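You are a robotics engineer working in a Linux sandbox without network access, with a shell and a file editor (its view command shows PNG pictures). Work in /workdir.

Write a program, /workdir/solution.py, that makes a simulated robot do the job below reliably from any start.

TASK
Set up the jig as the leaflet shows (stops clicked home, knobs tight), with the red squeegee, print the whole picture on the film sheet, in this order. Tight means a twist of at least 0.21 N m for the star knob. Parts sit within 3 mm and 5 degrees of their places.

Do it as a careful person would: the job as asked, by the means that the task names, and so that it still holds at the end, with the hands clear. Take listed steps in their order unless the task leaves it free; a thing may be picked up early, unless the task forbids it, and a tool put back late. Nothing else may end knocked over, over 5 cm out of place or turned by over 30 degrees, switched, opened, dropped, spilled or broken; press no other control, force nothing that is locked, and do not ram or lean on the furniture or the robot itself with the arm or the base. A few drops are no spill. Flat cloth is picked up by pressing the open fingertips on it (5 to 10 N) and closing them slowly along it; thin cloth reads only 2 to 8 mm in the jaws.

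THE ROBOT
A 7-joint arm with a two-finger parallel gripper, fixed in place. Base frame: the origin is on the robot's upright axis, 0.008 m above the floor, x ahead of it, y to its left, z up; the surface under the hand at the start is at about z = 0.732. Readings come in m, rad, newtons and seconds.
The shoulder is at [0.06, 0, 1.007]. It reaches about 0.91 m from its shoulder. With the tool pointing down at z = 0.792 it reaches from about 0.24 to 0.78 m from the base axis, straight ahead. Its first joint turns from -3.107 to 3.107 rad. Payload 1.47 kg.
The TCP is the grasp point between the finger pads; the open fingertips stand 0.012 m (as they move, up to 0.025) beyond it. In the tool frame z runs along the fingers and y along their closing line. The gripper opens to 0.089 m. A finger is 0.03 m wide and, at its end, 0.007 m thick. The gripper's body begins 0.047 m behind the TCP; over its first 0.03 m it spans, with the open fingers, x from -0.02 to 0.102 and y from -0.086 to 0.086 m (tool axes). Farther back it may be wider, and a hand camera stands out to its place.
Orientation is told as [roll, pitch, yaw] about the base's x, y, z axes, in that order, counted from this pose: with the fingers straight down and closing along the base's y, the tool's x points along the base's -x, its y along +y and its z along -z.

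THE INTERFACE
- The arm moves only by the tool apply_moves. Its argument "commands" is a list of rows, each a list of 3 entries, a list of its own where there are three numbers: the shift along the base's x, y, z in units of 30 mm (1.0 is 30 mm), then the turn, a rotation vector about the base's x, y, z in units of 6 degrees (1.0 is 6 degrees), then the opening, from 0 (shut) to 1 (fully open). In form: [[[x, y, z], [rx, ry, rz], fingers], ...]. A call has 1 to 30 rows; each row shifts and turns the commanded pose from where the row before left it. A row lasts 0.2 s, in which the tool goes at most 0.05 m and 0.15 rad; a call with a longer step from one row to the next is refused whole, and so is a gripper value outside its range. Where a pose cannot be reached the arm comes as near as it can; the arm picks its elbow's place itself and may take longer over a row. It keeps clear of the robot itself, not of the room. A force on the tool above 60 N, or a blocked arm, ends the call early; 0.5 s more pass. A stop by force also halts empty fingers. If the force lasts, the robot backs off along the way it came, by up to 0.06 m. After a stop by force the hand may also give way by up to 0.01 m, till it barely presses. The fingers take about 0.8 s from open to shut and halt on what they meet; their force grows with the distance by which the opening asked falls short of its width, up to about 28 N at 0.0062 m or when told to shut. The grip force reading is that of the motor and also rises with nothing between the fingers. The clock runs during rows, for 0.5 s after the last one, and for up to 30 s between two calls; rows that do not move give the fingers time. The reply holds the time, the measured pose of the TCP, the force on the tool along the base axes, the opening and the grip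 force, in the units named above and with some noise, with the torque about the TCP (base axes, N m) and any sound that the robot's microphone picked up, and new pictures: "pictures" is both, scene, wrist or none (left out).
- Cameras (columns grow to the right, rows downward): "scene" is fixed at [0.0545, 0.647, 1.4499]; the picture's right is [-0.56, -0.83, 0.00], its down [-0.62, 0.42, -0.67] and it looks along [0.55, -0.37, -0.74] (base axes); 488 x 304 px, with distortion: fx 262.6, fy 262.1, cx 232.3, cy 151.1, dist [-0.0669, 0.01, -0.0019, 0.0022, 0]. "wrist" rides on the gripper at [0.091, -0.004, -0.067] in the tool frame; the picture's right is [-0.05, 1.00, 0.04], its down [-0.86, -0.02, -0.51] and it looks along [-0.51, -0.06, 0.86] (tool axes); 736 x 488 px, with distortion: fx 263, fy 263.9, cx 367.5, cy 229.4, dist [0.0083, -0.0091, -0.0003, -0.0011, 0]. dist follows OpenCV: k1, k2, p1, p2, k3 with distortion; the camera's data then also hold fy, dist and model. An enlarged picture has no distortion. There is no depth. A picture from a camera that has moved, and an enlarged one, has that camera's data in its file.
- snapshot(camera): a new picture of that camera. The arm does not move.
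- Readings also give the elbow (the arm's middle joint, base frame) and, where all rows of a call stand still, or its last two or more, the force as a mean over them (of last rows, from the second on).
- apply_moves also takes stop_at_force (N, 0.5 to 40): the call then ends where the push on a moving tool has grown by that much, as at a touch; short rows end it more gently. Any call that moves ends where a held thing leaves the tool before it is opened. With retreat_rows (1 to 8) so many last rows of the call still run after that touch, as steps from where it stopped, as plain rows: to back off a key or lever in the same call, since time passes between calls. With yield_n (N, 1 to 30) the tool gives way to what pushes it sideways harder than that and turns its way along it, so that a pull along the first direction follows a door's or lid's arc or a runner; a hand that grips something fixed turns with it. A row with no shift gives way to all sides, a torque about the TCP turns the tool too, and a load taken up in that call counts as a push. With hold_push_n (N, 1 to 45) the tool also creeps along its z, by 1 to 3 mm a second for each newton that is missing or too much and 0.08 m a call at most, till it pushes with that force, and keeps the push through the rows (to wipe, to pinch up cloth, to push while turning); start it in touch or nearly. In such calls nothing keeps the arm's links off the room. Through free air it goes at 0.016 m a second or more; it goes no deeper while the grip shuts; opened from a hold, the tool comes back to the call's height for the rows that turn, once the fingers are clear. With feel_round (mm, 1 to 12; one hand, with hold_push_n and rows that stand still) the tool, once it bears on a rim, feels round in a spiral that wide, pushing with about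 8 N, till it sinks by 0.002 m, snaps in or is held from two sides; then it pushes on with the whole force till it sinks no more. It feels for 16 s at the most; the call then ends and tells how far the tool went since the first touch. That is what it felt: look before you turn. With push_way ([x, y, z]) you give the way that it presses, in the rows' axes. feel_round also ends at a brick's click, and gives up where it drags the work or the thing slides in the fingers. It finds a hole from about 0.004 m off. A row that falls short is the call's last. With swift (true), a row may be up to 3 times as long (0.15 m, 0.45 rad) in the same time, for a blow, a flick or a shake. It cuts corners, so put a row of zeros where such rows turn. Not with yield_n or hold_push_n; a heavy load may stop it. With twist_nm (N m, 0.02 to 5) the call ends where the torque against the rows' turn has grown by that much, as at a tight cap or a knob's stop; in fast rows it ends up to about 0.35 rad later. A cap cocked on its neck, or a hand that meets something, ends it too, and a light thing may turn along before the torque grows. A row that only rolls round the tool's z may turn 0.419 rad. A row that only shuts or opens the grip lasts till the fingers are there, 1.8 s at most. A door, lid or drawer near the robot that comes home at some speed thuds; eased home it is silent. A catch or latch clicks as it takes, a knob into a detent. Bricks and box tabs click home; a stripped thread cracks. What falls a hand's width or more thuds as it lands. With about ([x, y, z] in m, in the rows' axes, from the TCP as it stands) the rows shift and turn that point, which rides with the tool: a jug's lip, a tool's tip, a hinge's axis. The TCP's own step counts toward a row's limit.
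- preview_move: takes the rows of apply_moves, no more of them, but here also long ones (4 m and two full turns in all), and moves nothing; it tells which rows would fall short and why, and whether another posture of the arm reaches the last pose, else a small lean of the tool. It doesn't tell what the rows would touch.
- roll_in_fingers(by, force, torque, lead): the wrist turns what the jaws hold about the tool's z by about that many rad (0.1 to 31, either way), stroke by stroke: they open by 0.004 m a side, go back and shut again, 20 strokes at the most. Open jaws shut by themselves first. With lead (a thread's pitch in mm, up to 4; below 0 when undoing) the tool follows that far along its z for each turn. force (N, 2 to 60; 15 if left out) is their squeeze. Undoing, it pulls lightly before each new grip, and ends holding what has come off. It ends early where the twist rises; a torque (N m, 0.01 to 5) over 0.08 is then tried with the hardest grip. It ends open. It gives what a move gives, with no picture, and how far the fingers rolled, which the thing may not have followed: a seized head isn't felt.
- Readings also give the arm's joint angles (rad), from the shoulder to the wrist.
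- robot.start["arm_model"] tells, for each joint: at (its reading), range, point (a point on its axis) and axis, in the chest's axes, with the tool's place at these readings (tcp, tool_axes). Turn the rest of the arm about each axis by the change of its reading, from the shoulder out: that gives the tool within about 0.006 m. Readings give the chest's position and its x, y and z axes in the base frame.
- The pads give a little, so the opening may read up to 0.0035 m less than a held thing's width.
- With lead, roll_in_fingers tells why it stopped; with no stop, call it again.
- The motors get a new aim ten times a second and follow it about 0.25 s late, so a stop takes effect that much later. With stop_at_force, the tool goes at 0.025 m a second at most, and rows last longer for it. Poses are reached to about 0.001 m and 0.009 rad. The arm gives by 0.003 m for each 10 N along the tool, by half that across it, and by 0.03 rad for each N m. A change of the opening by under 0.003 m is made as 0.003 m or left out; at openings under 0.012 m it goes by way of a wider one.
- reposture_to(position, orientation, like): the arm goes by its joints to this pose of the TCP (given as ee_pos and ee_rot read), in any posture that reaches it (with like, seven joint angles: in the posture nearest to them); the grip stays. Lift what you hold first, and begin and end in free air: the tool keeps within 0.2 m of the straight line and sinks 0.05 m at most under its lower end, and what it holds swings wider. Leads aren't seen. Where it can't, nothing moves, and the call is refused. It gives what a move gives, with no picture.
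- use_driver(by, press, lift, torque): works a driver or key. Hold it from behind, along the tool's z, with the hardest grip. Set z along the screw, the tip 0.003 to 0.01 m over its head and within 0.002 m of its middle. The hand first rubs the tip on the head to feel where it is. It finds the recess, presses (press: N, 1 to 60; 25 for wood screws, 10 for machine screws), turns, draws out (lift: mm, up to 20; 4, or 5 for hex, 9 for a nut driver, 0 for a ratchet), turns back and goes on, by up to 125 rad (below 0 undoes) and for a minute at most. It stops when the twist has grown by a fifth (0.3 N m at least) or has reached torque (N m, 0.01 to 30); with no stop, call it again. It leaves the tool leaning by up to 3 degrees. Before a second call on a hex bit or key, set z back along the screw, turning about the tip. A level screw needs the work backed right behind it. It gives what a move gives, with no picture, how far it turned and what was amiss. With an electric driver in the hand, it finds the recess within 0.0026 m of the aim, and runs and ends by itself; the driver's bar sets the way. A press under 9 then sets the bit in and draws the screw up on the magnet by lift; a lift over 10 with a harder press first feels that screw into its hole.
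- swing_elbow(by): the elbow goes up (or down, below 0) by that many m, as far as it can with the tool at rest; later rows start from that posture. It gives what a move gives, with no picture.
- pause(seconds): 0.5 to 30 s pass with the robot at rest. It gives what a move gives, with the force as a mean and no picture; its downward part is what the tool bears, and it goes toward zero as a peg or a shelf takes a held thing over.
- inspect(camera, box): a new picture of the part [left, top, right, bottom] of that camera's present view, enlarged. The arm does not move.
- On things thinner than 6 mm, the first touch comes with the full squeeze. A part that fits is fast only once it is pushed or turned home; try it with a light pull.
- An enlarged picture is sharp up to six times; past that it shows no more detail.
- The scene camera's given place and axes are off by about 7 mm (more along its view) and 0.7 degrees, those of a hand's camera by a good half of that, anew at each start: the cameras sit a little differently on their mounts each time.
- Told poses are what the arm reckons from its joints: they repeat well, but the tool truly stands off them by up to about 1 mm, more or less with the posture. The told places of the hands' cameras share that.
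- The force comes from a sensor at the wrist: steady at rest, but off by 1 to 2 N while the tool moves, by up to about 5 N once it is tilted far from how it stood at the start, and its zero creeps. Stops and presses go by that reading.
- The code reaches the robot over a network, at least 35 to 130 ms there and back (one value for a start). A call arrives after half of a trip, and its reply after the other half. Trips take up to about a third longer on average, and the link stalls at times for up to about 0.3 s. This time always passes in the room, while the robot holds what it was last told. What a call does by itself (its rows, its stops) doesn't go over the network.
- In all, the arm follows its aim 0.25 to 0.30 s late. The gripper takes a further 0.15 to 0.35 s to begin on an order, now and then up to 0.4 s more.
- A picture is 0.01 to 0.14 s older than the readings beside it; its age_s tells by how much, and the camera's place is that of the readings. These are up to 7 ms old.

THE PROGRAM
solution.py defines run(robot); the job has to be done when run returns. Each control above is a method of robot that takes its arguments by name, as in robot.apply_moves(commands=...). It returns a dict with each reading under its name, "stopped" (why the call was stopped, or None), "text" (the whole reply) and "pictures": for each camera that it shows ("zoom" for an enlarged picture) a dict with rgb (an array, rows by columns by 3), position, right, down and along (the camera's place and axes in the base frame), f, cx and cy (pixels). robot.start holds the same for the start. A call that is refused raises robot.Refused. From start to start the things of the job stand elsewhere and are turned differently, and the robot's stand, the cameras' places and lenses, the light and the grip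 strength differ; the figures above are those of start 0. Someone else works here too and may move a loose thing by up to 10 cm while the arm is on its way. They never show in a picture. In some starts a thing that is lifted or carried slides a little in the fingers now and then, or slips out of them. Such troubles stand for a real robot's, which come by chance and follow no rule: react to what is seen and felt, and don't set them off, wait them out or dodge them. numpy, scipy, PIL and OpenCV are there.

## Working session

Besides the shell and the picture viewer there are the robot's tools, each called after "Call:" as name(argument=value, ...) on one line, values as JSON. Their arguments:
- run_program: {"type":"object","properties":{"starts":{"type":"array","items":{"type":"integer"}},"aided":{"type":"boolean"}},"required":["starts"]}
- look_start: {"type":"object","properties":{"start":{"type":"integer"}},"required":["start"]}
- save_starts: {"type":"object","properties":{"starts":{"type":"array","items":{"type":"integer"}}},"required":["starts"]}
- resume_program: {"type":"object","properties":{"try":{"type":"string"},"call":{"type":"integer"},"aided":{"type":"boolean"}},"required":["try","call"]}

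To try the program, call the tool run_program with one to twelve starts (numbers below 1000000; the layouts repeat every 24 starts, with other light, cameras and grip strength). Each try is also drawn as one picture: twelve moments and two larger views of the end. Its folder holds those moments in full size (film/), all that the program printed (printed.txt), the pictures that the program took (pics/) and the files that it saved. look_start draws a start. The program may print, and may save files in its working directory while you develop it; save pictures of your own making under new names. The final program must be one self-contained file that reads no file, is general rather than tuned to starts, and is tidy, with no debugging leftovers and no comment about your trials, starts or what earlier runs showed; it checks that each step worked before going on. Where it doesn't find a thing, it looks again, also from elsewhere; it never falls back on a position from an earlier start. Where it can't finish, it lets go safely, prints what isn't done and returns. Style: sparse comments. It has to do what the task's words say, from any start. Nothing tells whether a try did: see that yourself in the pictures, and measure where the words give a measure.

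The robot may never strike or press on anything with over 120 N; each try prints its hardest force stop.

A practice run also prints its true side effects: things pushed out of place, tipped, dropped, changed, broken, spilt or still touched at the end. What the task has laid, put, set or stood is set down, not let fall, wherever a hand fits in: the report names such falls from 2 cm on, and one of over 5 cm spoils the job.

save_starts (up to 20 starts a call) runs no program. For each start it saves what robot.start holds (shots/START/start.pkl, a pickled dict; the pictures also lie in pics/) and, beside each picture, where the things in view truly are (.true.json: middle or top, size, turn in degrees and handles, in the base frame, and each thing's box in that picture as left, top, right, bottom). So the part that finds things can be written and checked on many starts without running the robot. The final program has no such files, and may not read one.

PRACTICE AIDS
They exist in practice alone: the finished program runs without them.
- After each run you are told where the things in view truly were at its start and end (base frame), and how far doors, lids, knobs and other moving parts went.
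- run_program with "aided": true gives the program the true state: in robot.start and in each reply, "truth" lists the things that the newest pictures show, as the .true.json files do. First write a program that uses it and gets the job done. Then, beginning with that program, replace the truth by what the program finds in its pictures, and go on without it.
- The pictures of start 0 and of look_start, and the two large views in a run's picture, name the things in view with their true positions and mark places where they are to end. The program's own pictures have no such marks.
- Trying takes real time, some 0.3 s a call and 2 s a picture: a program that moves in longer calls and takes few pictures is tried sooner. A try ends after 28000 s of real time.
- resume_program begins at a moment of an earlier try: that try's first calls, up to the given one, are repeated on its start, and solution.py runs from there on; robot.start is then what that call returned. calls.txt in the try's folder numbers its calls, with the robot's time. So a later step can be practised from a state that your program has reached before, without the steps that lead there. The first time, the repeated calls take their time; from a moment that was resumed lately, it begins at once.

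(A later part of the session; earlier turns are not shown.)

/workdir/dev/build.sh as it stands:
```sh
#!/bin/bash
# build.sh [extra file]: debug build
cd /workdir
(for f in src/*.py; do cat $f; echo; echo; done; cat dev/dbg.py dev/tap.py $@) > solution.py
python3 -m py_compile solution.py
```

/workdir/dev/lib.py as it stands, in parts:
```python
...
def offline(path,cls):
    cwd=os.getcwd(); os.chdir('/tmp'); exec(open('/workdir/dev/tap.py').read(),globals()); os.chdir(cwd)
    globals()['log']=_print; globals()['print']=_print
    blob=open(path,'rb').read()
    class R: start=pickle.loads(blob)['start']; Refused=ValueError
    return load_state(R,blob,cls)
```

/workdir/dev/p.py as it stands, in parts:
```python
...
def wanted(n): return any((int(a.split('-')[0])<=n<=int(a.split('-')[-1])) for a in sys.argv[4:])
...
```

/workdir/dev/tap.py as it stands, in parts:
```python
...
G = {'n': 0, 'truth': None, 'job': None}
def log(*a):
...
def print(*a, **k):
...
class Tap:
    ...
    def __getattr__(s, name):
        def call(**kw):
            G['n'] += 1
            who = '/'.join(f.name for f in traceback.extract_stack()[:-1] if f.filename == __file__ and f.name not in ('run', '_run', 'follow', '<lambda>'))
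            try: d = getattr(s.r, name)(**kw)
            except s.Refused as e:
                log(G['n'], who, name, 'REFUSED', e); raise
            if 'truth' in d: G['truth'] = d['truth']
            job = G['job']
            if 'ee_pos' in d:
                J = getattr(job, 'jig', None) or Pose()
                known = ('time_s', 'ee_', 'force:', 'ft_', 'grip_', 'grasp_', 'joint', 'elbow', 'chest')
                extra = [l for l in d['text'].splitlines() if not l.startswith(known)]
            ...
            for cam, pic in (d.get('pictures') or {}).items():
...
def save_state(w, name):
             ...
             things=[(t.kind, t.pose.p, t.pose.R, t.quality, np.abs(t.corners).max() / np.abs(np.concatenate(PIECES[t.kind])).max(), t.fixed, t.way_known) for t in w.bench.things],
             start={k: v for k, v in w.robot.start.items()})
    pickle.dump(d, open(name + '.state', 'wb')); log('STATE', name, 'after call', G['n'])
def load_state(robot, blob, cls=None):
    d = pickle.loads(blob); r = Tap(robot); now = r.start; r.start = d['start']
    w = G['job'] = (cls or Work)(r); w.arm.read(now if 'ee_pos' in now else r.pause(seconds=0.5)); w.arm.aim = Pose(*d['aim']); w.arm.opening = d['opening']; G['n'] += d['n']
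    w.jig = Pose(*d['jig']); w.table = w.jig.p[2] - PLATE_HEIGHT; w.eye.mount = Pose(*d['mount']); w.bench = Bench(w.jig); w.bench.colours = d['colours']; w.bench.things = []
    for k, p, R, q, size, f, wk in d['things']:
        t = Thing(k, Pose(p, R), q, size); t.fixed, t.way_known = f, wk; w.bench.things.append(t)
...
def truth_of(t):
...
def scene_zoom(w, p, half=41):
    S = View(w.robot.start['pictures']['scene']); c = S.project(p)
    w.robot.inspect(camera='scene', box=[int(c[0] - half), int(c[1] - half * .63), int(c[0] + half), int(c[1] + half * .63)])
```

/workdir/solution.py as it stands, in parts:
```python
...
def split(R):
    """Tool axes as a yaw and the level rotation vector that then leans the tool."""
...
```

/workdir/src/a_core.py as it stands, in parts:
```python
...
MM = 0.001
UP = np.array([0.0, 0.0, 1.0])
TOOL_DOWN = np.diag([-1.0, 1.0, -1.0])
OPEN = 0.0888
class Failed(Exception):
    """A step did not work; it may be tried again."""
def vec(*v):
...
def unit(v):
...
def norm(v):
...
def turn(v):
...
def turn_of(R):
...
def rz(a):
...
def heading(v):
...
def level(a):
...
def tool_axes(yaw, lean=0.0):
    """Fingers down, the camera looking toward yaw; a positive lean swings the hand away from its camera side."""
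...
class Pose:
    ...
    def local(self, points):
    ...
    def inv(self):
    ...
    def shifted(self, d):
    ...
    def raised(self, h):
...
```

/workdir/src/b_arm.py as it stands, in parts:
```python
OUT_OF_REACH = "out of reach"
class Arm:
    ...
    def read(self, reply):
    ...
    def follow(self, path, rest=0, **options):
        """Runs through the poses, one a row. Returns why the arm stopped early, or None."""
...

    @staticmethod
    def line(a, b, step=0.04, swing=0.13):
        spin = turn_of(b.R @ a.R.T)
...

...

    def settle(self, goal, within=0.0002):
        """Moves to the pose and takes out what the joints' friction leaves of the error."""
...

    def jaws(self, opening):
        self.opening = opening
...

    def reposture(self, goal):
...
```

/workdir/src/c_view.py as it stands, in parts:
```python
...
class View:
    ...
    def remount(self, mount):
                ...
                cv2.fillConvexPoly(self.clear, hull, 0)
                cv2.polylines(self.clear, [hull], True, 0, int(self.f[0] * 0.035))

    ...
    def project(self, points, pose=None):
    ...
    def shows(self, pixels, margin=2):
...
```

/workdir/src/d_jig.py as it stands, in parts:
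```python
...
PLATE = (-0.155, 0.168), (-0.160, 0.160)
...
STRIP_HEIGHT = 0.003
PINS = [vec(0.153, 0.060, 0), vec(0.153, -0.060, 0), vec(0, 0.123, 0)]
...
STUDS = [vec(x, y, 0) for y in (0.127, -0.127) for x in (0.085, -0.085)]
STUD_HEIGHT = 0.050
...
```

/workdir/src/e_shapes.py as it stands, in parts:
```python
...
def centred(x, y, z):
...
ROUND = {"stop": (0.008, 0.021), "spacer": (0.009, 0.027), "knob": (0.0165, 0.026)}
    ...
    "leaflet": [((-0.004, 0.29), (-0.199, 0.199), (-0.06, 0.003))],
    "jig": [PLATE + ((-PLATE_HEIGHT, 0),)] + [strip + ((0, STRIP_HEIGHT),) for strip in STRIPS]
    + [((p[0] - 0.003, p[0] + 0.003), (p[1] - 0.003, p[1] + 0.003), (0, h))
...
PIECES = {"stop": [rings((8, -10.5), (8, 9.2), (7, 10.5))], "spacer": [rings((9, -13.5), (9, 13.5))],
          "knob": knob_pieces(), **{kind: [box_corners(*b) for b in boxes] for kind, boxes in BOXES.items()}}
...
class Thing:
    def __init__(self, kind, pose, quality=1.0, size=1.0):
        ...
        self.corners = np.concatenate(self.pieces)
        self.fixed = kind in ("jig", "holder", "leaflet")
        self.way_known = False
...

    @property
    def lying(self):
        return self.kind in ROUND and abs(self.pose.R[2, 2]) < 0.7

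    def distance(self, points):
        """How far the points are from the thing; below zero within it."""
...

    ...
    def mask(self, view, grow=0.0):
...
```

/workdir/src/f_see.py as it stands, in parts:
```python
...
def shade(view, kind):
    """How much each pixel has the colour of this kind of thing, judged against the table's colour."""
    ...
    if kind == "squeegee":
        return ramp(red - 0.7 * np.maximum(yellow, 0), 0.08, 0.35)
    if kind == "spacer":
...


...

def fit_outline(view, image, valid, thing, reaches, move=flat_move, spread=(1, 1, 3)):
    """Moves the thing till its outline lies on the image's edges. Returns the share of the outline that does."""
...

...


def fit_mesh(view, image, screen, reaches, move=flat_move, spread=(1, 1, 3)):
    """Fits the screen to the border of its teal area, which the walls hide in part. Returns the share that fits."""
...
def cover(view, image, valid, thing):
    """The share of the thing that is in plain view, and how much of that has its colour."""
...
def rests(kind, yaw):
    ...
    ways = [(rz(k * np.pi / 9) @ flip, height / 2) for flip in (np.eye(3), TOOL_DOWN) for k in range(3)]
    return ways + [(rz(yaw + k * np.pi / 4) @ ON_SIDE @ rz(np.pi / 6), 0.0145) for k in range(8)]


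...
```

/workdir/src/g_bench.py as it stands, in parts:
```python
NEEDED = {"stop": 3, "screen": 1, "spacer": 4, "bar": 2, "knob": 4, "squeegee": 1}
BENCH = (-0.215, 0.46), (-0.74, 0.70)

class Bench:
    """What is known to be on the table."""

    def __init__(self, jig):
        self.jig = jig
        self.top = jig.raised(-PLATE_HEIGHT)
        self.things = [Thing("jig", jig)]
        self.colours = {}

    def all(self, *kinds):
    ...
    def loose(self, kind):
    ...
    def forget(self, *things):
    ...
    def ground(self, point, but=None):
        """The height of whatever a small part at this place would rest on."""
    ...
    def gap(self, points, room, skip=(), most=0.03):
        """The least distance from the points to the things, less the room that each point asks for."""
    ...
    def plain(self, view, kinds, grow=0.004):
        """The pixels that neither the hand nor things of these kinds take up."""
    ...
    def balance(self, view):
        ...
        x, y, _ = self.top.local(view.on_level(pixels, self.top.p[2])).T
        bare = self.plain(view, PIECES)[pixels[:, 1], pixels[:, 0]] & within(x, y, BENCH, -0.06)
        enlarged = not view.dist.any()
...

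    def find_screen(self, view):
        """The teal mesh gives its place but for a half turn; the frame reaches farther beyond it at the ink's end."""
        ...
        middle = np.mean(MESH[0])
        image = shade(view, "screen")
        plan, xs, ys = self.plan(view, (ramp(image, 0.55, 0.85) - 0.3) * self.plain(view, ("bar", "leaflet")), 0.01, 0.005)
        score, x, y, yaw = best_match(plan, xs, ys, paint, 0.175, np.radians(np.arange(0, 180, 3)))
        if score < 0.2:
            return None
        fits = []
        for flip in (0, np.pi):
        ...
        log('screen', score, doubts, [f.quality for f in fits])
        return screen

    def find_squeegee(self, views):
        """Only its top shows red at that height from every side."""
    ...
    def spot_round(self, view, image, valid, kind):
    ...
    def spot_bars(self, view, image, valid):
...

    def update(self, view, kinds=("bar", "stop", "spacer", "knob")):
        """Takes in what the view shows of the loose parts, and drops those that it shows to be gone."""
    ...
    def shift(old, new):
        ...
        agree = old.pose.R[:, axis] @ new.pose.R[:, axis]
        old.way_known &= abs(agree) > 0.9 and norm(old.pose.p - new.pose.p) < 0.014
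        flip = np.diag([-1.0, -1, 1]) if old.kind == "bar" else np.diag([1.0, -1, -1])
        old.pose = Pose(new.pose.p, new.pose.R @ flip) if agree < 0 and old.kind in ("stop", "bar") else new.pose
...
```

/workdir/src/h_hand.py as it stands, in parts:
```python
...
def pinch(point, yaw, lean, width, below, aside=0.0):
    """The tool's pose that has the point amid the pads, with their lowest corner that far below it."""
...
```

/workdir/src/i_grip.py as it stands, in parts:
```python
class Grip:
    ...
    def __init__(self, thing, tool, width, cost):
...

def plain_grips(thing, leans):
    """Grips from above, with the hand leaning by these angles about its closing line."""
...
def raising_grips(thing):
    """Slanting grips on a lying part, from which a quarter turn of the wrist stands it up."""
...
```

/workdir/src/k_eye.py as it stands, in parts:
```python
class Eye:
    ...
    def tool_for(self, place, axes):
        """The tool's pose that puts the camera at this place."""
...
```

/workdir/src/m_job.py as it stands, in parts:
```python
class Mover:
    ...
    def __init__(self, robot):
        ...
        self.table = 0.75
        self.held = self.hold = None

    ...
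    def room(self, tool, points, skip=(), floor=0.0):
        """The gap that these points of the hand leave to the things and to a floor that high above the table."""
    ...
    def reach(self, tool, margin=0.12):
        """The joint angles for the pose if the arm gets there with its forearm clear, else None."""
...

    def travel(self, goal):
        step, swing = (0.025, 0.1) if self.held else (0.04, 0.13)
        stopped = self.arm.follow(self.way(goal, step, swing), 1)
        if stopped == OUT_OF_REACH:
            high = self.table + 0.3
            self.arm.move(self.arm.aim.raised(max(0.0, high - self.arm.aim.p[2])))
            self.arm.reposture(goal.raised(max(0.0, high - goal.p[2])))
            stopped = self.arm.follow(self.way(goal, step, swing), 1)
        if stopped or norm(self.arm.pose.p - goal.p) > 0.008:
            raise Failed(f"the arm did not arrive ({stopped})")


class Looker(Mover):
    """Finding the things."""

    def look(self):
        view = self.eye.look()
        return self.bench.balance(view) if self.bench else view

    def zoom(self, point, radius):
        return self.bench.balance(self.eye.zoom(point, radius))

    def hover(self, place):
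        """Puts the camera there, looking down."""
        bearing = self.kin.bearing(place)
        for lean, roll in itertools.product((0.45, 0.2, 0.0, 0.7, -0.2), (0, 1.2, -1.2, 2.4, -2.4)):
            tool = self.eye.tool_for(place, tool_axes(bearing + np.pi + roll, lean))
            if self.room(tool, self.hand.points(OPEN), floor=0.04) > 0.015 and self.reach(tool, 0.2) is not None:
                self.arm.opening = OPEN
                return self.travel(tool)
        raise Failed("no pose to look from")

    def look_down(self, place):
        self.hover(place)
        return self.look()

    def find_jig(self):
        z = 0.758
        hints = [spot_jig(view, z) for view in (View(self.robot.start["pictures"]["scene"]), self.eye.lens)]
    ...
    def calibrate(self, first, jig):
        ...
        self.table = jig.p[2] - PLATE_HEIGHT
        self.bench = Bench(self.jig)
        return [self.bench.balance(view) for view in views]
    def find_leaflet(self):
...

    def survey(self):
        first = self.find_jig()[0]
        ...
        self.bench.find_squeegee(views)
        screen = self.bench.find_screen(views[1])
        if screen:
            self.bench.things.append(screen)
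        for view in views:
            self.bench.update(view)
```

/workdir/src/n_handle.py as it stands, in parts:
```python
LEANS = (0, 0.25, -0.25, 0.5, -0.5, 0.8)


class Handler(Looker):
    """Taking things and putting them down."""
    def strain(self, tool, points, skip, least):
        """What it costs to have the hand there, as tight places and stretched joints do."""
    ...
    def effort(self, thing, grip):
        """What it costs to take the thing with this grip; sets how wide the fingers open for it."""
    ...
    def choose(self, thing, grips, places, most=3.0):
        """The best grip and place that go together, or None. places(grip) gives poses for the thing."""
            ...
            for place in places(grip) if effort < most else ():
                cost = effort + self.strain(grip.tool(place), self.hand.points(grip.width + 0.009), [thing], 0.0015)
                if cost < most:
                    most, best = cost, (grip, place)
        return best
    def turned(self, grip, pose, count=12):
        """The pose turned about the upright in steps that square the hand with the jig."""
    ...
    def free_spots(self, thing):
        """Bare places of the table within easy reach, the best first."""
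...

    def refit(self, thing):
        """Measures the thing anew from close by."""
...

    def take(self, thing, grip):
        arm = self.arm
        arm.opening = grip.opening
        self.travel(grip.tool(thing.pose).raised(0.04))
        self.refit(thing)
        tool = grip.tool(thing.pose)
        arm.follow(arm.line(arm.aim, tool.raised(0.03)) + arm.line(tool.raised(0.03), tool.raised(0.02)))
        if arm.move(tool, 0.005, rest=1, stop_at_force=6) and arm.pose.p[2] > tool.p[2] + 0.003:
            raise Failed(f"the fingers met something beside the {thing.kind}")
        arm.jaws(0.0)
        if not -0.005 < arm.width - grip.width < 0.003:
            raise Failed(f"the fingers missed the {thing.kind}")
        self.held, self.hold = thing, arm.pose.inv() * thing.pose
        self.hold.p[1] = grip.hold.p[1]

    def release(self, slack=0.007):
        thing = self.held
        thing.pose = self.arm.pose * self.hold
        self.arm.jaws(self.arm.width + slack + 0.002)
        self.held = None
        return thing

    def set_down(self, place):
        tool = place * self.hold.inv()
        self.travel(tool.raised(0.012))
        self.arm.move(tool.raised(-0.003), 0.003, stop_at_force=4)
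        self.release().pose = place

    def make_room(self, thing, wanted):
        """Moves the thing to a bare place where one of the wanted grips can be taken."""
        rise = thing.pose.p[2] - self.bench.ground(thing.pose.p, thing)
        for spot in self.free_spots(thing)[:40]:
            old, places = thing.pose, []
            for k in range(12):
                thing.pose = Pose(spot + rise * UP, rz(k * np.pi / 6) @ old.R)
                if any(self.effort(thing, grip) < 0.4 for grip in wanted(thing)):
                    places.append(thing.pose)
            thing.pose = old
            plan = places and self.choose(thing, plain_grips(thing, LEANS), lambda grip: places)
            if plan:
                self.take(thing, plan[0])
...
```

View /workdir/v/a.png

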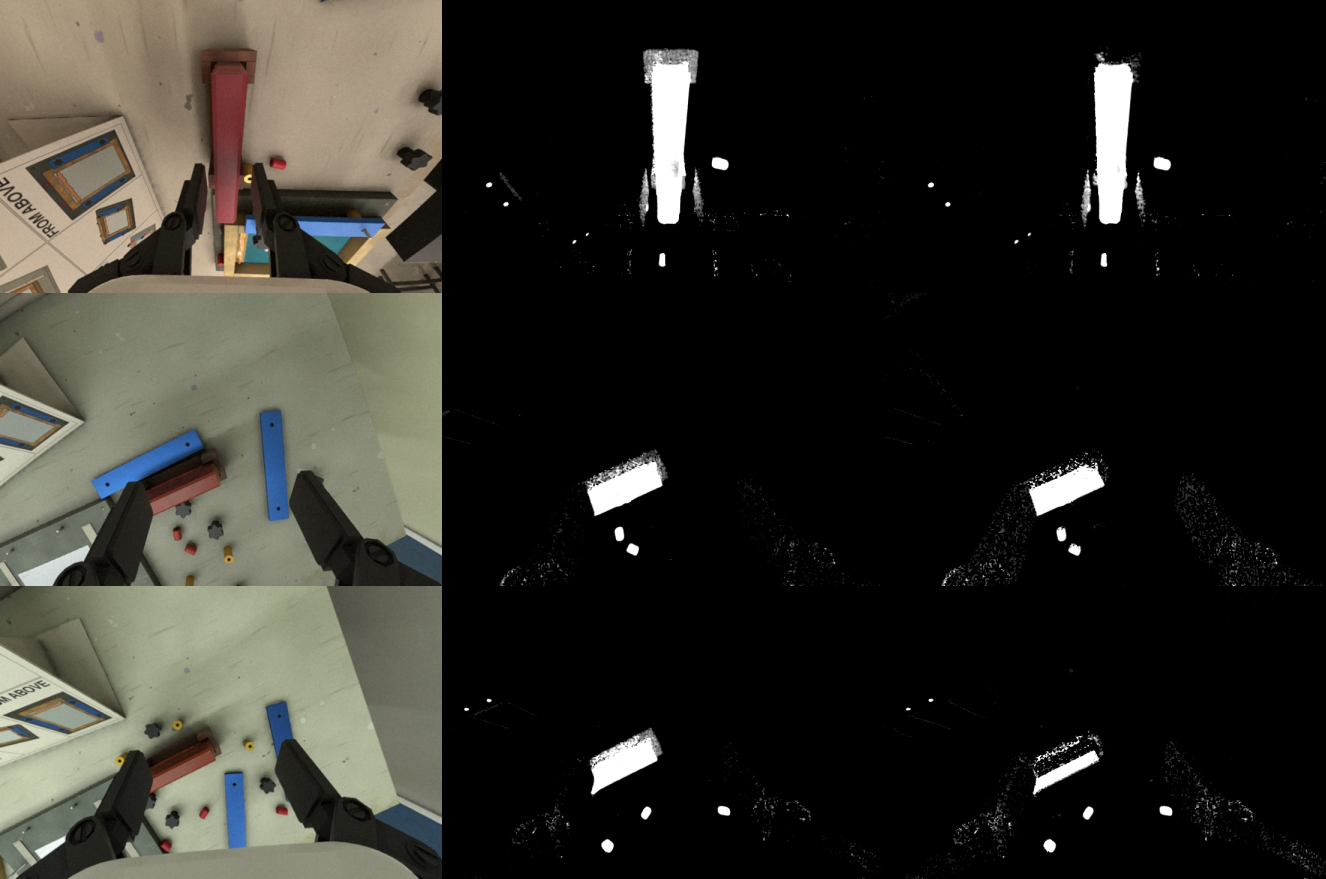

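```bash
cd /workdir && python3 - <<'E'
import re
def sub(f,a,b,n=1):
    s=open(f).read(); assert s.count(a)>=1,(f,a); open(f,'w').write(s.replace(a,b) if n==0 else s.replace(a,b,n))
s=open('src/b_arm.py').read()
i=s.index('    def settle'); j=s.index('    def jaws')
s=s[:i]+'''    def height_over(self, pose):
        return self.pose.p[2] - pose.p[2]

    def catch_up(self):
        """Takes the aim anew if it has drifted, as it does while the tool keeps a push. Call it at rest in free air."""
        drifted = norm(self.pose.p - self.aim.p) > 0.0014 or norm(turn_of(self.pose.R @ self.aim.R.T)) > 0.012
        if drifted:
            self.aim = self.pose
        return drifted

    def rise(self, height):
        self.move(self.aim.raised(height), 0.015, rest=2)
        self.catch_up()

    def push(self, force, **options):
        self.follow([self.aim] * 3, hold_push_n=force, push_way=[0, 0, -1], **options)

    def screw(self, angle, **options):
        """Turns what stands between the fingers. Returns why it stopped, or None."""
        self.read(self.robot.roll_in_fingers(by=angle, lead=float(np.sign(angle)), **options))
        self.aim, self.opening = self.pose, self.width
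        return self.reply["stopped"]

'''+s[j:]
open('src/b_arm.py','w').write(s)
sub('src/f_see.py','0.08, 0.35)','0.1, 0.42)')
sub('src/f_see.py','''def fit_outline(''','''def slide(hold, x):
    """A pose in the tool frame, slid and turned between the pads."""
    return Pose([x[0], 0, x[1]], turn([0, x[2], 0])) * hold


def fit_outline(''')
sub('src/e_shapes.py','''    "jig": [PLATE''','''    "wall": [((0.45, 0.6), (-1, 1), (0, 1)), ((0.37, 0.6), (0.25, 1), (0, 0.09))],
    "column": [centred(0.13, 0.13, 0.6)],
    "jig": [PLATE''')
sub('src/e_shapes.py','kind in ("jig", "holder", "leaflet")','kind in ("jig", "holder", "leaflet", "wall", "column")')
sub('src/e_shapes.py','''    def distance(self''','''    @property
    def upside_down(self):
        return self.kind in ("stop", "knob") and self.pose.R[2, 2] < -0.7

    def distance(self''')
sub('src/g_bench.py','''NEEDED = {"stop": 3, "screen": 1, "spacer": 4, "bar": 2, "knob": 4, "squeegee": 1}
''','')
sub('src/g_bench.py','''    def __init__(self, jig):
        self.jig = jig
''','''    def __init__(self, jig, shoulder):
''')
sub('src/g_bench.py','[Thing("jig", jig)]','[Thing("jig", jig), Thing("wall", self.top), Thing("column", Pose(shoulder))]')
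sub('src/g_bench.py','self.plain(view, PIECES)[','self.plain(view, set(PIECES) - {"wall", "column"})[')
sub('src/g_bench.py','''    def find_screen(self, view):''','''    def spot_screen(self, view, image):''')
sub('src/g_bench.py','''        image = shade(view, "screen")
''','')
sub('src/g_bench.py','''        if score < 0.2:
            return None
''','''        if score < 0.2:
            return
''')
sub('src/g_bench.py','''        return screen
''','''        yield screen
''')
s=open('src/g_bench.py').read()
i=s.index('    def update('); j=s.index('    @staticmethod\n    def shift')
s=s[:i]+'''    def spot(self, view, image, valid, kind):
        if kind in ROUND:
            return self.spot_round(view, image, valid, kind)
        return self.spot_bars(view, image, valid) if kind == "bar" else self.spot_screen(view, image)

    def update(self, view):
        """Takes in what the view shows of the loose parts, and drops those that it shows to be gone."""
        valid = self.plain(view, ("squeegee", "holder", "leaflet"))
        for kind, count in PARTS.items():
            if len(self.all(kind)) - len(self.loose(kind)) == count:
                self.forget(*self.loose(kind))
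                continue
            image, seen = shade(view, kind), []
            for new in [t for t in self.spot(view, image, valid, kind) if t.quality > 0.62]:
                apart = {"bar": 0.03, "screen": np.inf}.get(kind, 0.014)
                same = [t for t in self.all(kind) if norm((t.pose.p - new.pose.p)[:2]) < apart]
                old = same[0] if same else new
                if not same:
                    self.things.append(new)
                    log('   new', kind, (self.top.local(new.pose.p) * 1000).round(), round(new.quality, 2), new.pose.R[2, 2].round())
                elif not old.fixed and (new.quality > old.quality or new.quality > 0.8 and norm(old.pose.p - new.pose.p) > 0.004):
                    self.shift(old, new)
                seen.append(old)
            for old in self.loose(kind):
                if old not in seen:
                    nearer = [t.mask(view) for t in self.all("jig", "screen", *ROUND) if t is not old and t.kind != "jig"]
                    shown, colour = cover(view, image, valid & ~np.any(nearer, 0), old)
                    if shown > 0.45 and colour < (0.6 if kind == "bar" else 0.3):
                        log('   gone', kind, (self.top.local(old.pose.p) * 1000).round(), shown, colour)
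                        self.forget(old)

'''+s[j:]
s='PARTS = {"screen": 1, "bar": 2, "stop": 3, "spacer": 4, "knob": 4}\n'+s
s=s.replace('self.all("jig", "screen", *ROUND) if t is not old and t.kind != "jig"]','self.all(*ROUND) if t is not old]')
s=s.replace('''        old.way_known &= abs(agree) > 0.9 and norm(old.pose.p - new.pose.p) < 0.014
''','''        old.way_known = new.way_known or old.way_known and abs(agree) > 0.9 and norm(old.pose.p - new.pose.p) < 0.014
''')
open('src/g_bench.py','w').write(s)

sub('src/m_job.py','Bench(self.jig)','Bench(self.jig, self.kin.shoulder)')
sub('src/m_job.py','''        screen = self.bench.find_screen(views[1])
        if screen:
            self.bench.things.append(screen)
''','')
s=open('src/m_job.py').read()
i=s.index('    def travel('); j=s.index('\n\nclass Looker')
s=s[:i]+'''    def travel(self, goal):
        arm = self.arm
        step, swing = (0.025, 0.1) if self.held else (0.04, 0.13)
        stopped = arm.follow(self.way(goal, step, swing), 2)
        if stopped == OUT_OF_REACH:
            high = self.table + 0.3
            arm.move(arm.aim.raised(max(0.0, high - arm.aim.p[2])))
            arm.reposture(goal.raised(max(0.0, high - goal.p[2])))
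            stopped = arm.follow(self.way(goal, step, swing), 2)
        if stopped or norm(arm.pose.p - goal.p) > 0.015:
            raise Failed(f"the arm did not arrive ({stopped})")
        if arm.catch_up():
            arm.move(goal, rest=1)

    def nearest(self, tools, points, room, skip=()):
        """Of these poses, one that has room and is reached with little turning of the wrist; the earlier the better."""
        costs = []
        for k, tool in enumerate(tools):
            q = self.reach(tool) if self.room(tool, points, skip) > room else None
            if q is not None:
                costs.append((abs(q[6] - self.arm.joints[6]) + 6 * k / len(tools), k))
        if not costs:
            raise Failed("the hand has no room there")
        return tools[min(costs)[1]]

    def press(self, point, force):
        """Presses on the point with the shut fingertips. Returns how far above it they were stopped."""
        tools = [pinch(point, self.jig.yaw + k * np.pi / 4, lean, 0.0, 0.0) for lean in (0, 0.15, -0.15, 0.3, -0.3) for k in range(8)]
        tool = self.nearest([t.raised(0.008) for t in tools], self.hand.points(0.0), 0.003).raised(-0.008)
        self.arm.opening = 0.0
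        if norm(self.arm.pose.p - tool.p) > 0.02:
            self.travel(tool.raised(0.018))
            self.arm.jaws(0.0)
        self.arm.move(tool.raised(-0.006 - 0.0005 * force), 0.002, stop_at_force=force)
        height = self.arm.height_over(tool)
        self.arm.rise(0.01)
        return height
'''+s[j:]
s=s[:s.index('    def survey(')]+'''    def feel_plate(self):
        """A touch on the plate sets all heights right."""
        error = self.press(self.jig([-0.138, 0, 0]), 4)
        log('plate', error)
        if abs(error) > 0.005:
            raise Failed("the plate is not at the height where it was seen")
        for thing in self.bench.things:
            thing.pose = thing.pose.raised(error)
        self.jig, self.bench.top, self.table = self.jig.raised(error), self.bench.top.raised(error), self.table + error
        self.eye.mount = self.eye.mount.shifted(-error * self.eye.bracket.R[2])

    def survey(self):
        first = self.find_jig()[0]
        self.find_leaflet()
        places = ((0.05, 0.37), (0.25, -0.12), (0.22, -0.40), (-0.06, -0.45), (-0.14, -0.18))
        views = [self.look_down(self.jig([x, y, 0.31])) for x, y in places] + [first]
        self.bench.find_squeegee(views)
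        for view in views:
            self.bench.update(view)
        self.feel_plate()

    def search(self, kind):
        """Looks over the table bit by bit, beginning near the hand, till such a thing shows."""
        places = [self.jig([x, y, 0.24]) for x in (-0.13, 0.06, 0.25) for y in np.arange(-0.58, 0.6, 0.185)]
        views = []
        for place in sorted(places, key=lambda p: norm(p - self.arm.pose.p)):
            try:
                views.append(self.look_down(place))
            except Failed:
                continue
            self.bench.update(views[-1])
            if kind == "squeegee":
                self.bench.find_squeegee(views)
            if self.bench.loose(kind):
                return
        raise Failed(f"no {kind} is to be seen")

    def fit(self, thing, reaches, **freedom):
        """A copy of the thing, fitted to a new picture, and that picture."""
        view = self.zoom(thing.pose.p, 0.035) if thing.kind in ROUND else self.look()
        image, new = shade(view, thing.kind), Thing(thing.kind, thing.pose)
        if thing.kind == "screen":
            new.quality = fit_mesh(view, image, new, reaches, **freedom)
        else:
            hiding = () if thing is self.held or thing.kind == "squeegee" else ("squeegee", "holder")
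            valid = self.bench.plain(view, hiding, 0.001)
            new.quality = min(fit_outline(view, image, valid, new, reaches, **freedom), cover(view, image, valid, new)[1])
        log('fit', thing.kind, round(new.quality, 2), ((new.pose.p - thing.pose.p) * 1000).round(1), turn_of(new.pose.R @ thing.pose.R.T).round(3), off_truth(self, new))
        return new, view

    def refit(self, thing):
        new, view = self.fit(thing, (0.005, 0.002, 0.001))
        if new.quality < 0.6:
            thing.quality = 0.0
            raise Failed(f"the {thing.kind} is not where it was")
        thing.pose = new.pose
        return view

    def vantage(self, thing, wanted=lambda way: True):
        """A pose from which the camera has a free, slanting view of the thing."""
        tools = []
        for slope, k in itertools.product((0.85, 1.05, 0.65, 1.3), range(16)):
            way = np.cos(slope) * level(k * np.pi / 8) + np.sin(slope) * UP
            ray = thing.pose.p + np.arange(0.02, 0.2, 0.004)[:, None] * way
            if wanted(way) and self.bench.gap(ray, np.full(len(ray), 0.008), [thing]) > 0:
                tools.append(self.eye.tool_for(thing.pose.p + 0.22 * way, tool_axes(heading(-way), slope - 0.95)))
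        return self.nearest(tools, self.hand.points(OPEN), 0.015)

    def find_hole(self, stop):
        """Tells a stop's ends apart: the hole shows as a dark spot amid one of them."""
        self.arm.opening = OPEN
        self.travel(self.vantage(stop, lambda way: abs(way @ stop.pose.R[:, 2]) > 0.47))
        view = self.refit(stop)
        end = np.sign(stop.pose.local(view.pose.p)[2])
        xs = np.arange(-28, 29) * 0.25 * MM
        face = view.plan(stop.pose * Pose([0, 0, 0.0105 * end]), xs, xs)[0][..., 0]
        face, r = cv2.GaussianBlur(face, (0, 0), 2), np.hypot(xs[:, None], xs)
        share = face[r < 0.002].min() / np.median(face[(r > 0.0045) & (r < 0.0065)])
        if (share < 0.72) == (end > 0):
            stop.pose = stop.pose * Pose(R=TOOL_DOWN)
        stop.way_known = True
        log('hole', share, way_truth(stop))

    def find(self, kind):
        """A loose thing of this kind, as it is seen now from above."""
        for _ in range(5):
            if not self.bench.loose(kind):
                self.search(kind)
            thing = min(self.bench.loose(kind), key=lambda t: t.failures + max(0, 0.8 - t.quality) + norm(t.pose.p - self.arm.pose.p))
            place = thing.pose.p + (0.21 if kind in ROUND else 0.28) * UP + 0.04 * bool(thing.failures) * level(2 * thing.failures)
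            thing.quality = min(thing.quality, 0.8)
            self.bench.update(self.look_down(place))
            if thing in self.bench.things:
                try:
                    self.find_hole(thing) if kind == "stop" and not thing.way_known else self.refit(thing)
                    return thing
                except Failed:
                    thing.failures += 1
                    if thing.failures > 1:
                        self.bench.forget(thing)
        raise Failed(f"no {kind} is clearly seen")
'''
open('src/m_job.py','w').write(s)

s=open('src/i_grip.py').read()
s='LEANS = (0, 0.25, -0.25, 0.5, -0.5, 0.8)\n\n\n'+s.replace('def plain_grips(thing, leans)','def plain_grips(thing, leans=LEANS)')+'''

def working_grips(thing):
    """The grips from which the thing can go to its place."""
    return [] if thing.upside_down else raising_grips(thing) if thing.lying else plain_grips(thing)


def upright(R):
    """These axes, turned the shortest way till the third points up."""
    return turn(unit(np.cross(R[:, 2], UP)) * np.arccos(np.clip(R[2, 2], -1, 1))) @ R
'''
open('src/i_grip.py','w').write(s)

s=open('src/n_handle.py').read()
s=s[s.index('class Handler'):s.index('    def refit(')]+'''    def take(self, thing, grip):
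        arm = self.arm
        thing.failures += 1
        arm.opening = grip.opening
        self.travel(grip.tool(thing.pose).raised(0.045))
        self.refit(thing)
        tool = grip.tool(thing.pose)
        if self.room(tool, self.hand.points(grip.opening), [thing]) < 0.0005:
            raise Failed(f"the fingers have no room beside the {thing.kind}")
        arm.move(tool.raised(0.035), rest=1)
        if arm.move(tool, 0.005, rest=1, stop_at_force=6) and arm.height_over(tool) > 0.003:
            raise Failed(f"the fingers met something beside the {thing.kind}")
        arm.jaws(0.0)
        if not -0.004 < arm.width - grip.width < 0.003:
            arm.jaws(max(grip.opening, arm.width + 0.006))
            raise Failed(f"the fingers missed the {thing.kind}")
        miss = arm.pose.inv() * tool
        self.held, self.hold = thing, slide(grip.hold, [miss.p[0], miss.p[2], turn_of(miss.R)[1]])
        self.origin, self.span = thing.pose, arm.width
        thing.failures -= 1

    def has_slid(self):
        """Sees how the held thing sits between the pads."""
        thing, tool = self.held, self.arm.pose
        if self.arm.width < self.span - 0.006:
            raise Failed(f"the {thing.kind} slipped out")
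        thing.pose = tool * self.hold
        new, _ = self.fit(thing, (0.008, 0.004, 0.002, 0.001), spread=(0.002, 0.002, 0.05),
                          move=lambda pose, x: tool * slide(tool.inv() * pose, x))
        shift = np.linalg.norm(new.pose(new.corners) - thing.pose(new.corners), axis=1).max()
        log('slid', shift, off_truth(self, thing))
        if new.quality < 0.4 or shift < (0.002 if thing.kind in ROUND else 0.004):
            return False
        thing.pose, self.hold = new.pose, tool.inv() * new.pose
        return True

    def carry(self, place, height):
        """Brings the held thing that high above the place. Returns the tool's pose that has it at the place."""
        for _ in range(3):
            self.travel((place * self.hold.inv()).raised(height))
            if not self.has_slid():
                return place * self.hold.inv()
        raise Failed(f"the {self.held.kind} keeps sliding in the fingers")

    def release(self, place):
        thing = self.held
        self.arm.jaws(self.arm.width + 0.009)
        thing.pose, self.held = place, None
        self.arm.rise(0.045)
        return thing

    def set_down(self, place):
        tool = self.carry(place, 0.015)
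        self.arm.move(tool.raised(-0.006), 0.003, stop_at_force=4)
        self.release(place)

    def make_room(self, thing):
        """Moves the thing to a bare place, and tips it over if need be, so that a working grip can be taken."""
        def good(pose):
            thing.pose = pose
            fits = self.bench.gap(pose(points), np.zeros(len(points)), [thing]) > 0.012
            fits = fits and any(self.effort(thing, grip) < 0.4 for grip in working_grips(thing) if grip.cost < 0.3)
            thing.pose = old
            return fits

        old, points = thing.pose, thing.points()
        ways = [(plain_grips(thing), old.R, old.p[2] - self.bench.ground(old.p, thing))]
        if thing.upside_down:
            ways = [([grip], turn(np.pi / 2 * grip.tool(old).R[:, 1]) @ old.R, ROUND[thing.kind][0])
                    for grip in plain_grips(thing, [-0.55]) if self.effort(thing, grip) < 1.5]
        for spot, (grips, axes, rise) in itertools.product(self.free_spots(thing)[:30], ways):
            places = list(filter(good, (Pose(spot + rise * UP, rz(k * np.pi / 6) @ axes) for k in range(12))))
            plan = places and self.choose(thing, grips, lambda grip: places)
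            if plan:
                self.take(thing, plan[0])
                return self.set_down(plan[1])
        thing.failures += 1
        raise Failed(f"no way to take the {thing.kind}")

    def fetch(self, kind, places):
        """Takes up a thing of this kind so that it can go to one of places(thing, grip). Returns that place."""
        for _ in range(4):
            thing = self.find(kind)
            plan = self.choose(thing, working_grips(thing), lambda grip: places(thing, grip))
            if plan:
                self.take(thing, plan[0])
                return plan[1]
            self.make_room(thing)
        raise Failed(f"no way to take the {kind}")

    def let_go(self):
        """Puts back what is still held, and lifts the hand clear."""
        thing = self.held
        self.arm.jaws(self.arm.opening)
        self.arm.rise(0.06 if self.arm.pose.p[2] < self.table + 0.11 else 0.0)
        if thing and self.arm.width < 0.004:
            self.bench.forget(thing)
            self.held = None
        elif thing:
            self.set_down(self.origin)
'''
s=s.replace('''                cost = effort + self.strain(grip.tool(place), self.hand.points(grip.width + 0.009), [thing], 0.0015)
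''','''                cost = effort + self.strain(grip.tool(place), self.hand.points(grip.width + 0.009), [thing], 0.0015)
                cost += 0.03 * norm(turn_of(place.R @ thing.pose.R.T))
''')
open('src/n_handle.py','w').write(s)
sub('src/m_job.py','self.held = self.hold = None','self.held = self.hold = self.origin = self.span = None')
sub('src/c_view.py','int(self.f[0] * 0.035)','int(self.f[0] * 0.02) + 3')
E
cat > src/p_job.py <<'E'
TWIST = 0.3
PRINT_FORCE = 12.5


class Job(Handler):
    def slip_on(self, tool, slack):
        """Lowers the held part onto its pin, feeling for the hole if it lands on the tip."""
        arm = self.arm
        arm.move(tool.raised(-0.006), 0.004, stop_at_force=4)
        for force, radius in ((6, 4), (12, 7)):
            if arm.height_over(tool) > slack and arm.width > self.span - 0.006:
                arm.push(force, feel_round=radius)
        log('slip_on', arm.height_over(tool))
        if arm.height_over(tool) > 2 * slack or arm.width < self.span - 0.006:
            raise Failed(f"the {self.held.kind} did not go on")

    def confirm(self, thing, spot, within):
        """Sees that the part sits at its place, and from then on counts it as part of the jig."""
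        self.refit(thing)
        if norm((thing.pose.p - spot)[:2]) > within:
            raise Failed(f"the {thing.kind} is not at its place")
        thing.pose, thing.fixed = Pose(spot, thing.pose.R), True

    def standing_at(self, spot):
        """The ways a round part can be held upright at the spot, high enough for the fingers to clear the plate."""
        def places(thing, grip):
            pose = Pose(spot, upright(thing.pose.R))
            lowest = grip.tool(pose)(self.hand.points(grip.width)[:, :3])[:, 2].min()
            return self.turned(grip, pose.raised(max(0.0, self.jig.p[2] + 0.002 - lowest)))
        return places

    def fit_stop(self, pin):
        spot = self.jig(pin + 0.0105 * UP)
        place = self.fetch("stop", self.standing_at(spot))
        self.slip_on(self.carry(place, 0.02), 0.002)
        stop = self.release(Pose(spot, place.R))
        self.arm.heard.clear()
        for force in (8, 22, 40):
            height = self.press(spot + 0.0105 * UP, force)
            log('stop pressed', height, self.arm.heard)
            if self.arm.heard or abs(height) > 0.006:
                break
        if abs(height) > 0.002:
            self.bench.forget(stop)
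            raise Failed("the stop did not click home")
        stop.fixed = True

    def lay_screen(self):
        arm, home = self.arm, self.jig.raised(STRIP_HEIGHT + 0.0125)
        clear = self.jig.R @ vec(-0.0025, -0.0025, 0)
        place = self.fetch("screen", lambda thing, grip: [home.shifted(clear)])
        tool = self.carry(place, 0.055)
        arm.move(tool.raised(-0.006), 0.004, stop_at_force=7)
        log('screen down', arm.height_over(tool))
        if abs(arm.height_over(tool)) > 0.005:
            raise Failed("the screen does not lie flat")
        arm.move(arm.aim.shifted(-clear + 0.0005 * UP), 0.001, stop_at_force=6)
        screen = self.release(home)
        self.hover(self.jig([0, 0, 0.26]))
        self.refit(screen)
        if np.abs(screen.pose(screen.corners) - home(screen.corners)).max() > 0.0025:
            raise Failed("the screen is not against its stops")
        screen.fixed = True

    def fit_spacer(self, stud):
        spot = self.jig(stud + 0.0135 * UP)
        place = self.fetch("spacer", self.standing_at(spot))
        self.slip_on(self.carry(place, STUD_HEIGHT + 0.01), 0.005)
        self.confirm(self.release(Pose(spot, place.R)), spot, 0.004)

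    def lay_bar(self, y):
        spot = self.jig([0, y, 0.0325])
        place = self.fetch("bar", lambda thing, grip: [Pose(spot, rz(self.jig.yaw + a)) for a in (0, np.pi)])
        self.slip_on(self.carry(place, 0.034), 0.004)
        self.confirm(self.release(place), spot, 0.004)

    def set_knob(self, stud):
        spot = self.jig(stud + 0.056 * UP)
        place = self.fetch("knob", self.standing_at(spot))
        self.slip_on(self.carry(place, 0.018), 0.002)
        self.confirm(self.release(place), spot, 0.004)

    def tighten(self, stud):
        arm, knob = self.arm, min(self.bench.all("knob"), key=lambda t: norm(t.pose.p - self.jig(stud)))
        tools = [pinch(knob.pose.p, knob.pose.yaw + k * np.pi / 3, 0, 0.03, 0.004) for k in range(6)]
        tool = self.nearest(tools, self.hand.points(0.045), 0.002, [knob])
        arm.opening = 0.045
        self.travel(tool.raised(0.03))
        arm.move(tool, 0.005, rest=1, stop_at_force=6)
        for _ in range(5):
            stopped = arm.screw(31, torque=TWIST)
            if stopped:
                break
        arm.rise(0.03)
        knob.pose = Pose(self.jig(stud + 0.0495 * UP), knob.pose.R)
        height = self.press(knob.pose.p + 0.013 * UP, 3)
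        log('knob top', height)
        knob.pose = knob.pose.raised(height)
        if "torque asked" not in (stopped or "") or abs(height) > 0.002:
            raise Failed("the knob is not tight")

    def print_picture(self):
        arm = self.arm
        start = self.jig([0.108, 0, 0.0545])
        place = self.fetch("squeegee", lambda thing, grip: [Pose(start, rz(self.jig.yaw + a)) for a in (0, np.pi)])
        tool = self.carry(place, 0.035)
        save_state(self, 'print')
        arm.move(tool.raised(-0.008), 0.004, stop_at_force=5)
        if abs(arm.height_over(tool)) > 0.005:
            raise Failed("the lip did not reach the mesh")
        stroke = [arm.aim] * 4 + arm.line(arm.aim, arm.aim.shifted(-0.19 * self.jig.R[:, 0]), 0.0075)
        stopped = arm.follow(stroke, hold_push_n=PRINT_FORCE)
        arm.rise(0.05)
        if stopped:
            raise Failed("the stroke was cut short")
        self.slip_on(self.carry(self.origin, 0.06), 0.004)
        self.release(self.origin)
        self.look_down(self.jig([0, 0, 0.26]))
        self.zoom(self.jig.p, 0.08)

    def steps(self):
        yield "look over the table", self.survey, ()
        yield from ((f"stop {k + 1}", self.fit_stop, (pin,)) for k, pin in enumerate(PINS))
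        yield "screen", self.lay_screen, ()
        yield from ((f"spacer {k + 1}", self.fit_spacer, (stud,)) for k, stud in enumerate(STUDS))
        yield from ((f"bar {k + 1}", self.lay_bar, (stud[1],)) for k, stud in enumerate(STUDS[::2]))
        for k, stud in enumerate(STUDS):
            yield f"knob {k + 1}", self.set_knob, (stud,)
            yield f"tighten knob {k + 1}", self.tighten, (stud,)
        yield "print", self.print_picture, ()

    def attempt(self, step, args, tries=5):
        """Returns None once the step has worked, else why its last try failed."""
        for _ in range(tries):
            try:
                return step(*args)
            except (Failed, self.robot.Refused) as error:
                why = str(error)
                log('FAILED', step.__name__, why)
                snap(self)
            if step != self.let_go:
                self.attempt(self.let_go, (), 3)
        return why

    def work(self):
        steps = list(self.steps())
        for k, (name, step, args) in enumerate(steps):
            log('STEP', k, name); k and save_state(self, f's{k}')
            why = self.attempt(step, args)
            if why:
                print(f"Not done ({why}):", ", ".join(name for name, _, _ in steps[k:]))
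                return
        print("The jig is set up and the picture is printed.")
E
cat >> dev/tap.py <<'E'
def off_truth(w, t):
    x = truth_of(t)
    if not x: return ''
    d = np.array(x['centre']) - t.pose.p
    return f"TRUE-off {'tool' if w.held else 'jig'} {((d @ (w.arm.pose.R if w.held else w.jig.R)) * 1000).round(1)} tilt {x['tilt']}"
def way_truth(t):
    x = truth_of(t)
    return x and f"TRUE-way {level(np.radians(x['yaw'])) @ t.pose.R[:, 2]:.2f}"
def snap(w):
    w.robot.snapshot(camera='wrist'); scene_zoom(w, w.arm.pose.p, 60)
E
python3 - <<'E'
s=open('/workdir/dev/tap.py').read()
s=s.replace("c = S.project(p)\n","c = np.clip(S.project(p), [half + 1, half * .63 + 1], S.size - [half + 1, half * .63 + 1])\n")
s=s.replace("start={k: v for k, v in w.robot.start.items()})","start={k: v for k, v in w.robot.start.items()}, held=w.held and (w.bench.things.index(w.held), w.hold.p, w.hold.R, w.origin.p, w.origin.R, w.span))")
s=s.replace("w.bench = Bench(w.jig);","w.bench = Bench(w.jig, w.kin.shoulder);")
s=s.replace("    return w\n","    if d.get('held'): i, p, R, op, oR, w.span = d['held']; w.held, w.hold, w.origin = w.bench.things[i], Pose(p, R), Pose(op, oR)\n    return w\n")
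s=s.replace("pickle.dump(d, open(name + '.state', 'wb'))","d['start'] = dict(d['start'], pictures={k: dict(v, rgb=v['rgb'].shape) for k, v in d['start']['pictures'].items()}); pickle.dump(d, open(name + '.state', 'wb'))")
s=s.replace("r.start = d['start']\n","r.start = d['start']\n    for v in r.start['pictures'].values():\n        if isinstance(v['rgb'], tuple): v['rgb'] = np.zeros(v['rgb'], np.uint8)\n")
s=s.replace("('run', '_run', 'follow', '<lambda>')","('run', '_run', 'follow', '<lambda>', 'work', 'attempt', 'fetch', 'move', 'look', 'zoom', 'fit')")
open('/workdir/dev/tap.py','w').write(s)
E
cat > dev/full.py <<'E'
Work = Job
def run(robot):
    G['job'] = w = Job(Tap(robot))
    try: w.work()
    except Exception: log(traceback.format_exc()); print('CRASH', traceback.format_exc()[-300:])
E
cat dev/dbg.py; dev/build.sh dev/full.py; df -h /workdir | tail -1
```

```text
import pickle, time
def true_jig(truth):
    f = [t for t in truth if t['name'] == 'film sheet'][0]
    c = np.array(f['own_corners']); e = c[2] + c[3] - c[0] - c[1]
    return Pose(c.mean(0), rz(heading(e))) * Pose([0.008, 0, 0])
/dev/vda        252G  1.9G   80G   3% /
```

```bash
cd /workdir && python3 - <<'E'
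def sub(f,a,b):
    s=open(f).read(); assert s.count(a)>=1,(f,a); open(f,'w').write(s.replace(a,b,1))
sub('src/m_job.py','''        if norm(self.arm.pose.p - tool.p) > 0.02:
            self.travel(tool.raised(0.018))
            self.arm.jaws(0.0)
''','''        self.travel(tool.raised(0.018))
        self.arm.jaws(0.0)
''')
E
cat > dev/sub.py <<'E'
def sub(f,a,b):
    f='/workdir/src/'+[x for x in __import__('os').listdir('/workdir/src') if x.startswith(f)][0] if len(f)==1 else f
    s=open(f).read(); assert s.count(a)>=1,(f,a); open(f,'w').write(s.replace(a,b,1))
def redef(f,name,new):
    import re,os
    f='/workdir/src/'+[x for x in os.listdir('/workdir/src') if x.startswith(f)][0]
    L=open(f).read().split('\n'); i=[k for k,l in enumerate(L) if re.match(rf' *def {name}\(',l)][0]; ind=len(L[i])-len(L[i].lstrip()); j=i+1
    while j<len(L) and (not L[j].strip() or len(L[j])-len(L[j].lstrip())>ind): j+=1
    while not L[j-1].strip(): j-=1
    open(f,'w').write('\n'.join(L[:i]+(new.strip('\n').split('\n') if new else [])+L[j+(not new):]))
E
dev/build.sh dev/full.py; python3 -m pyflakes solution.py 2>&1 | head
```

```text
python3.13: No module named pyflakes
```

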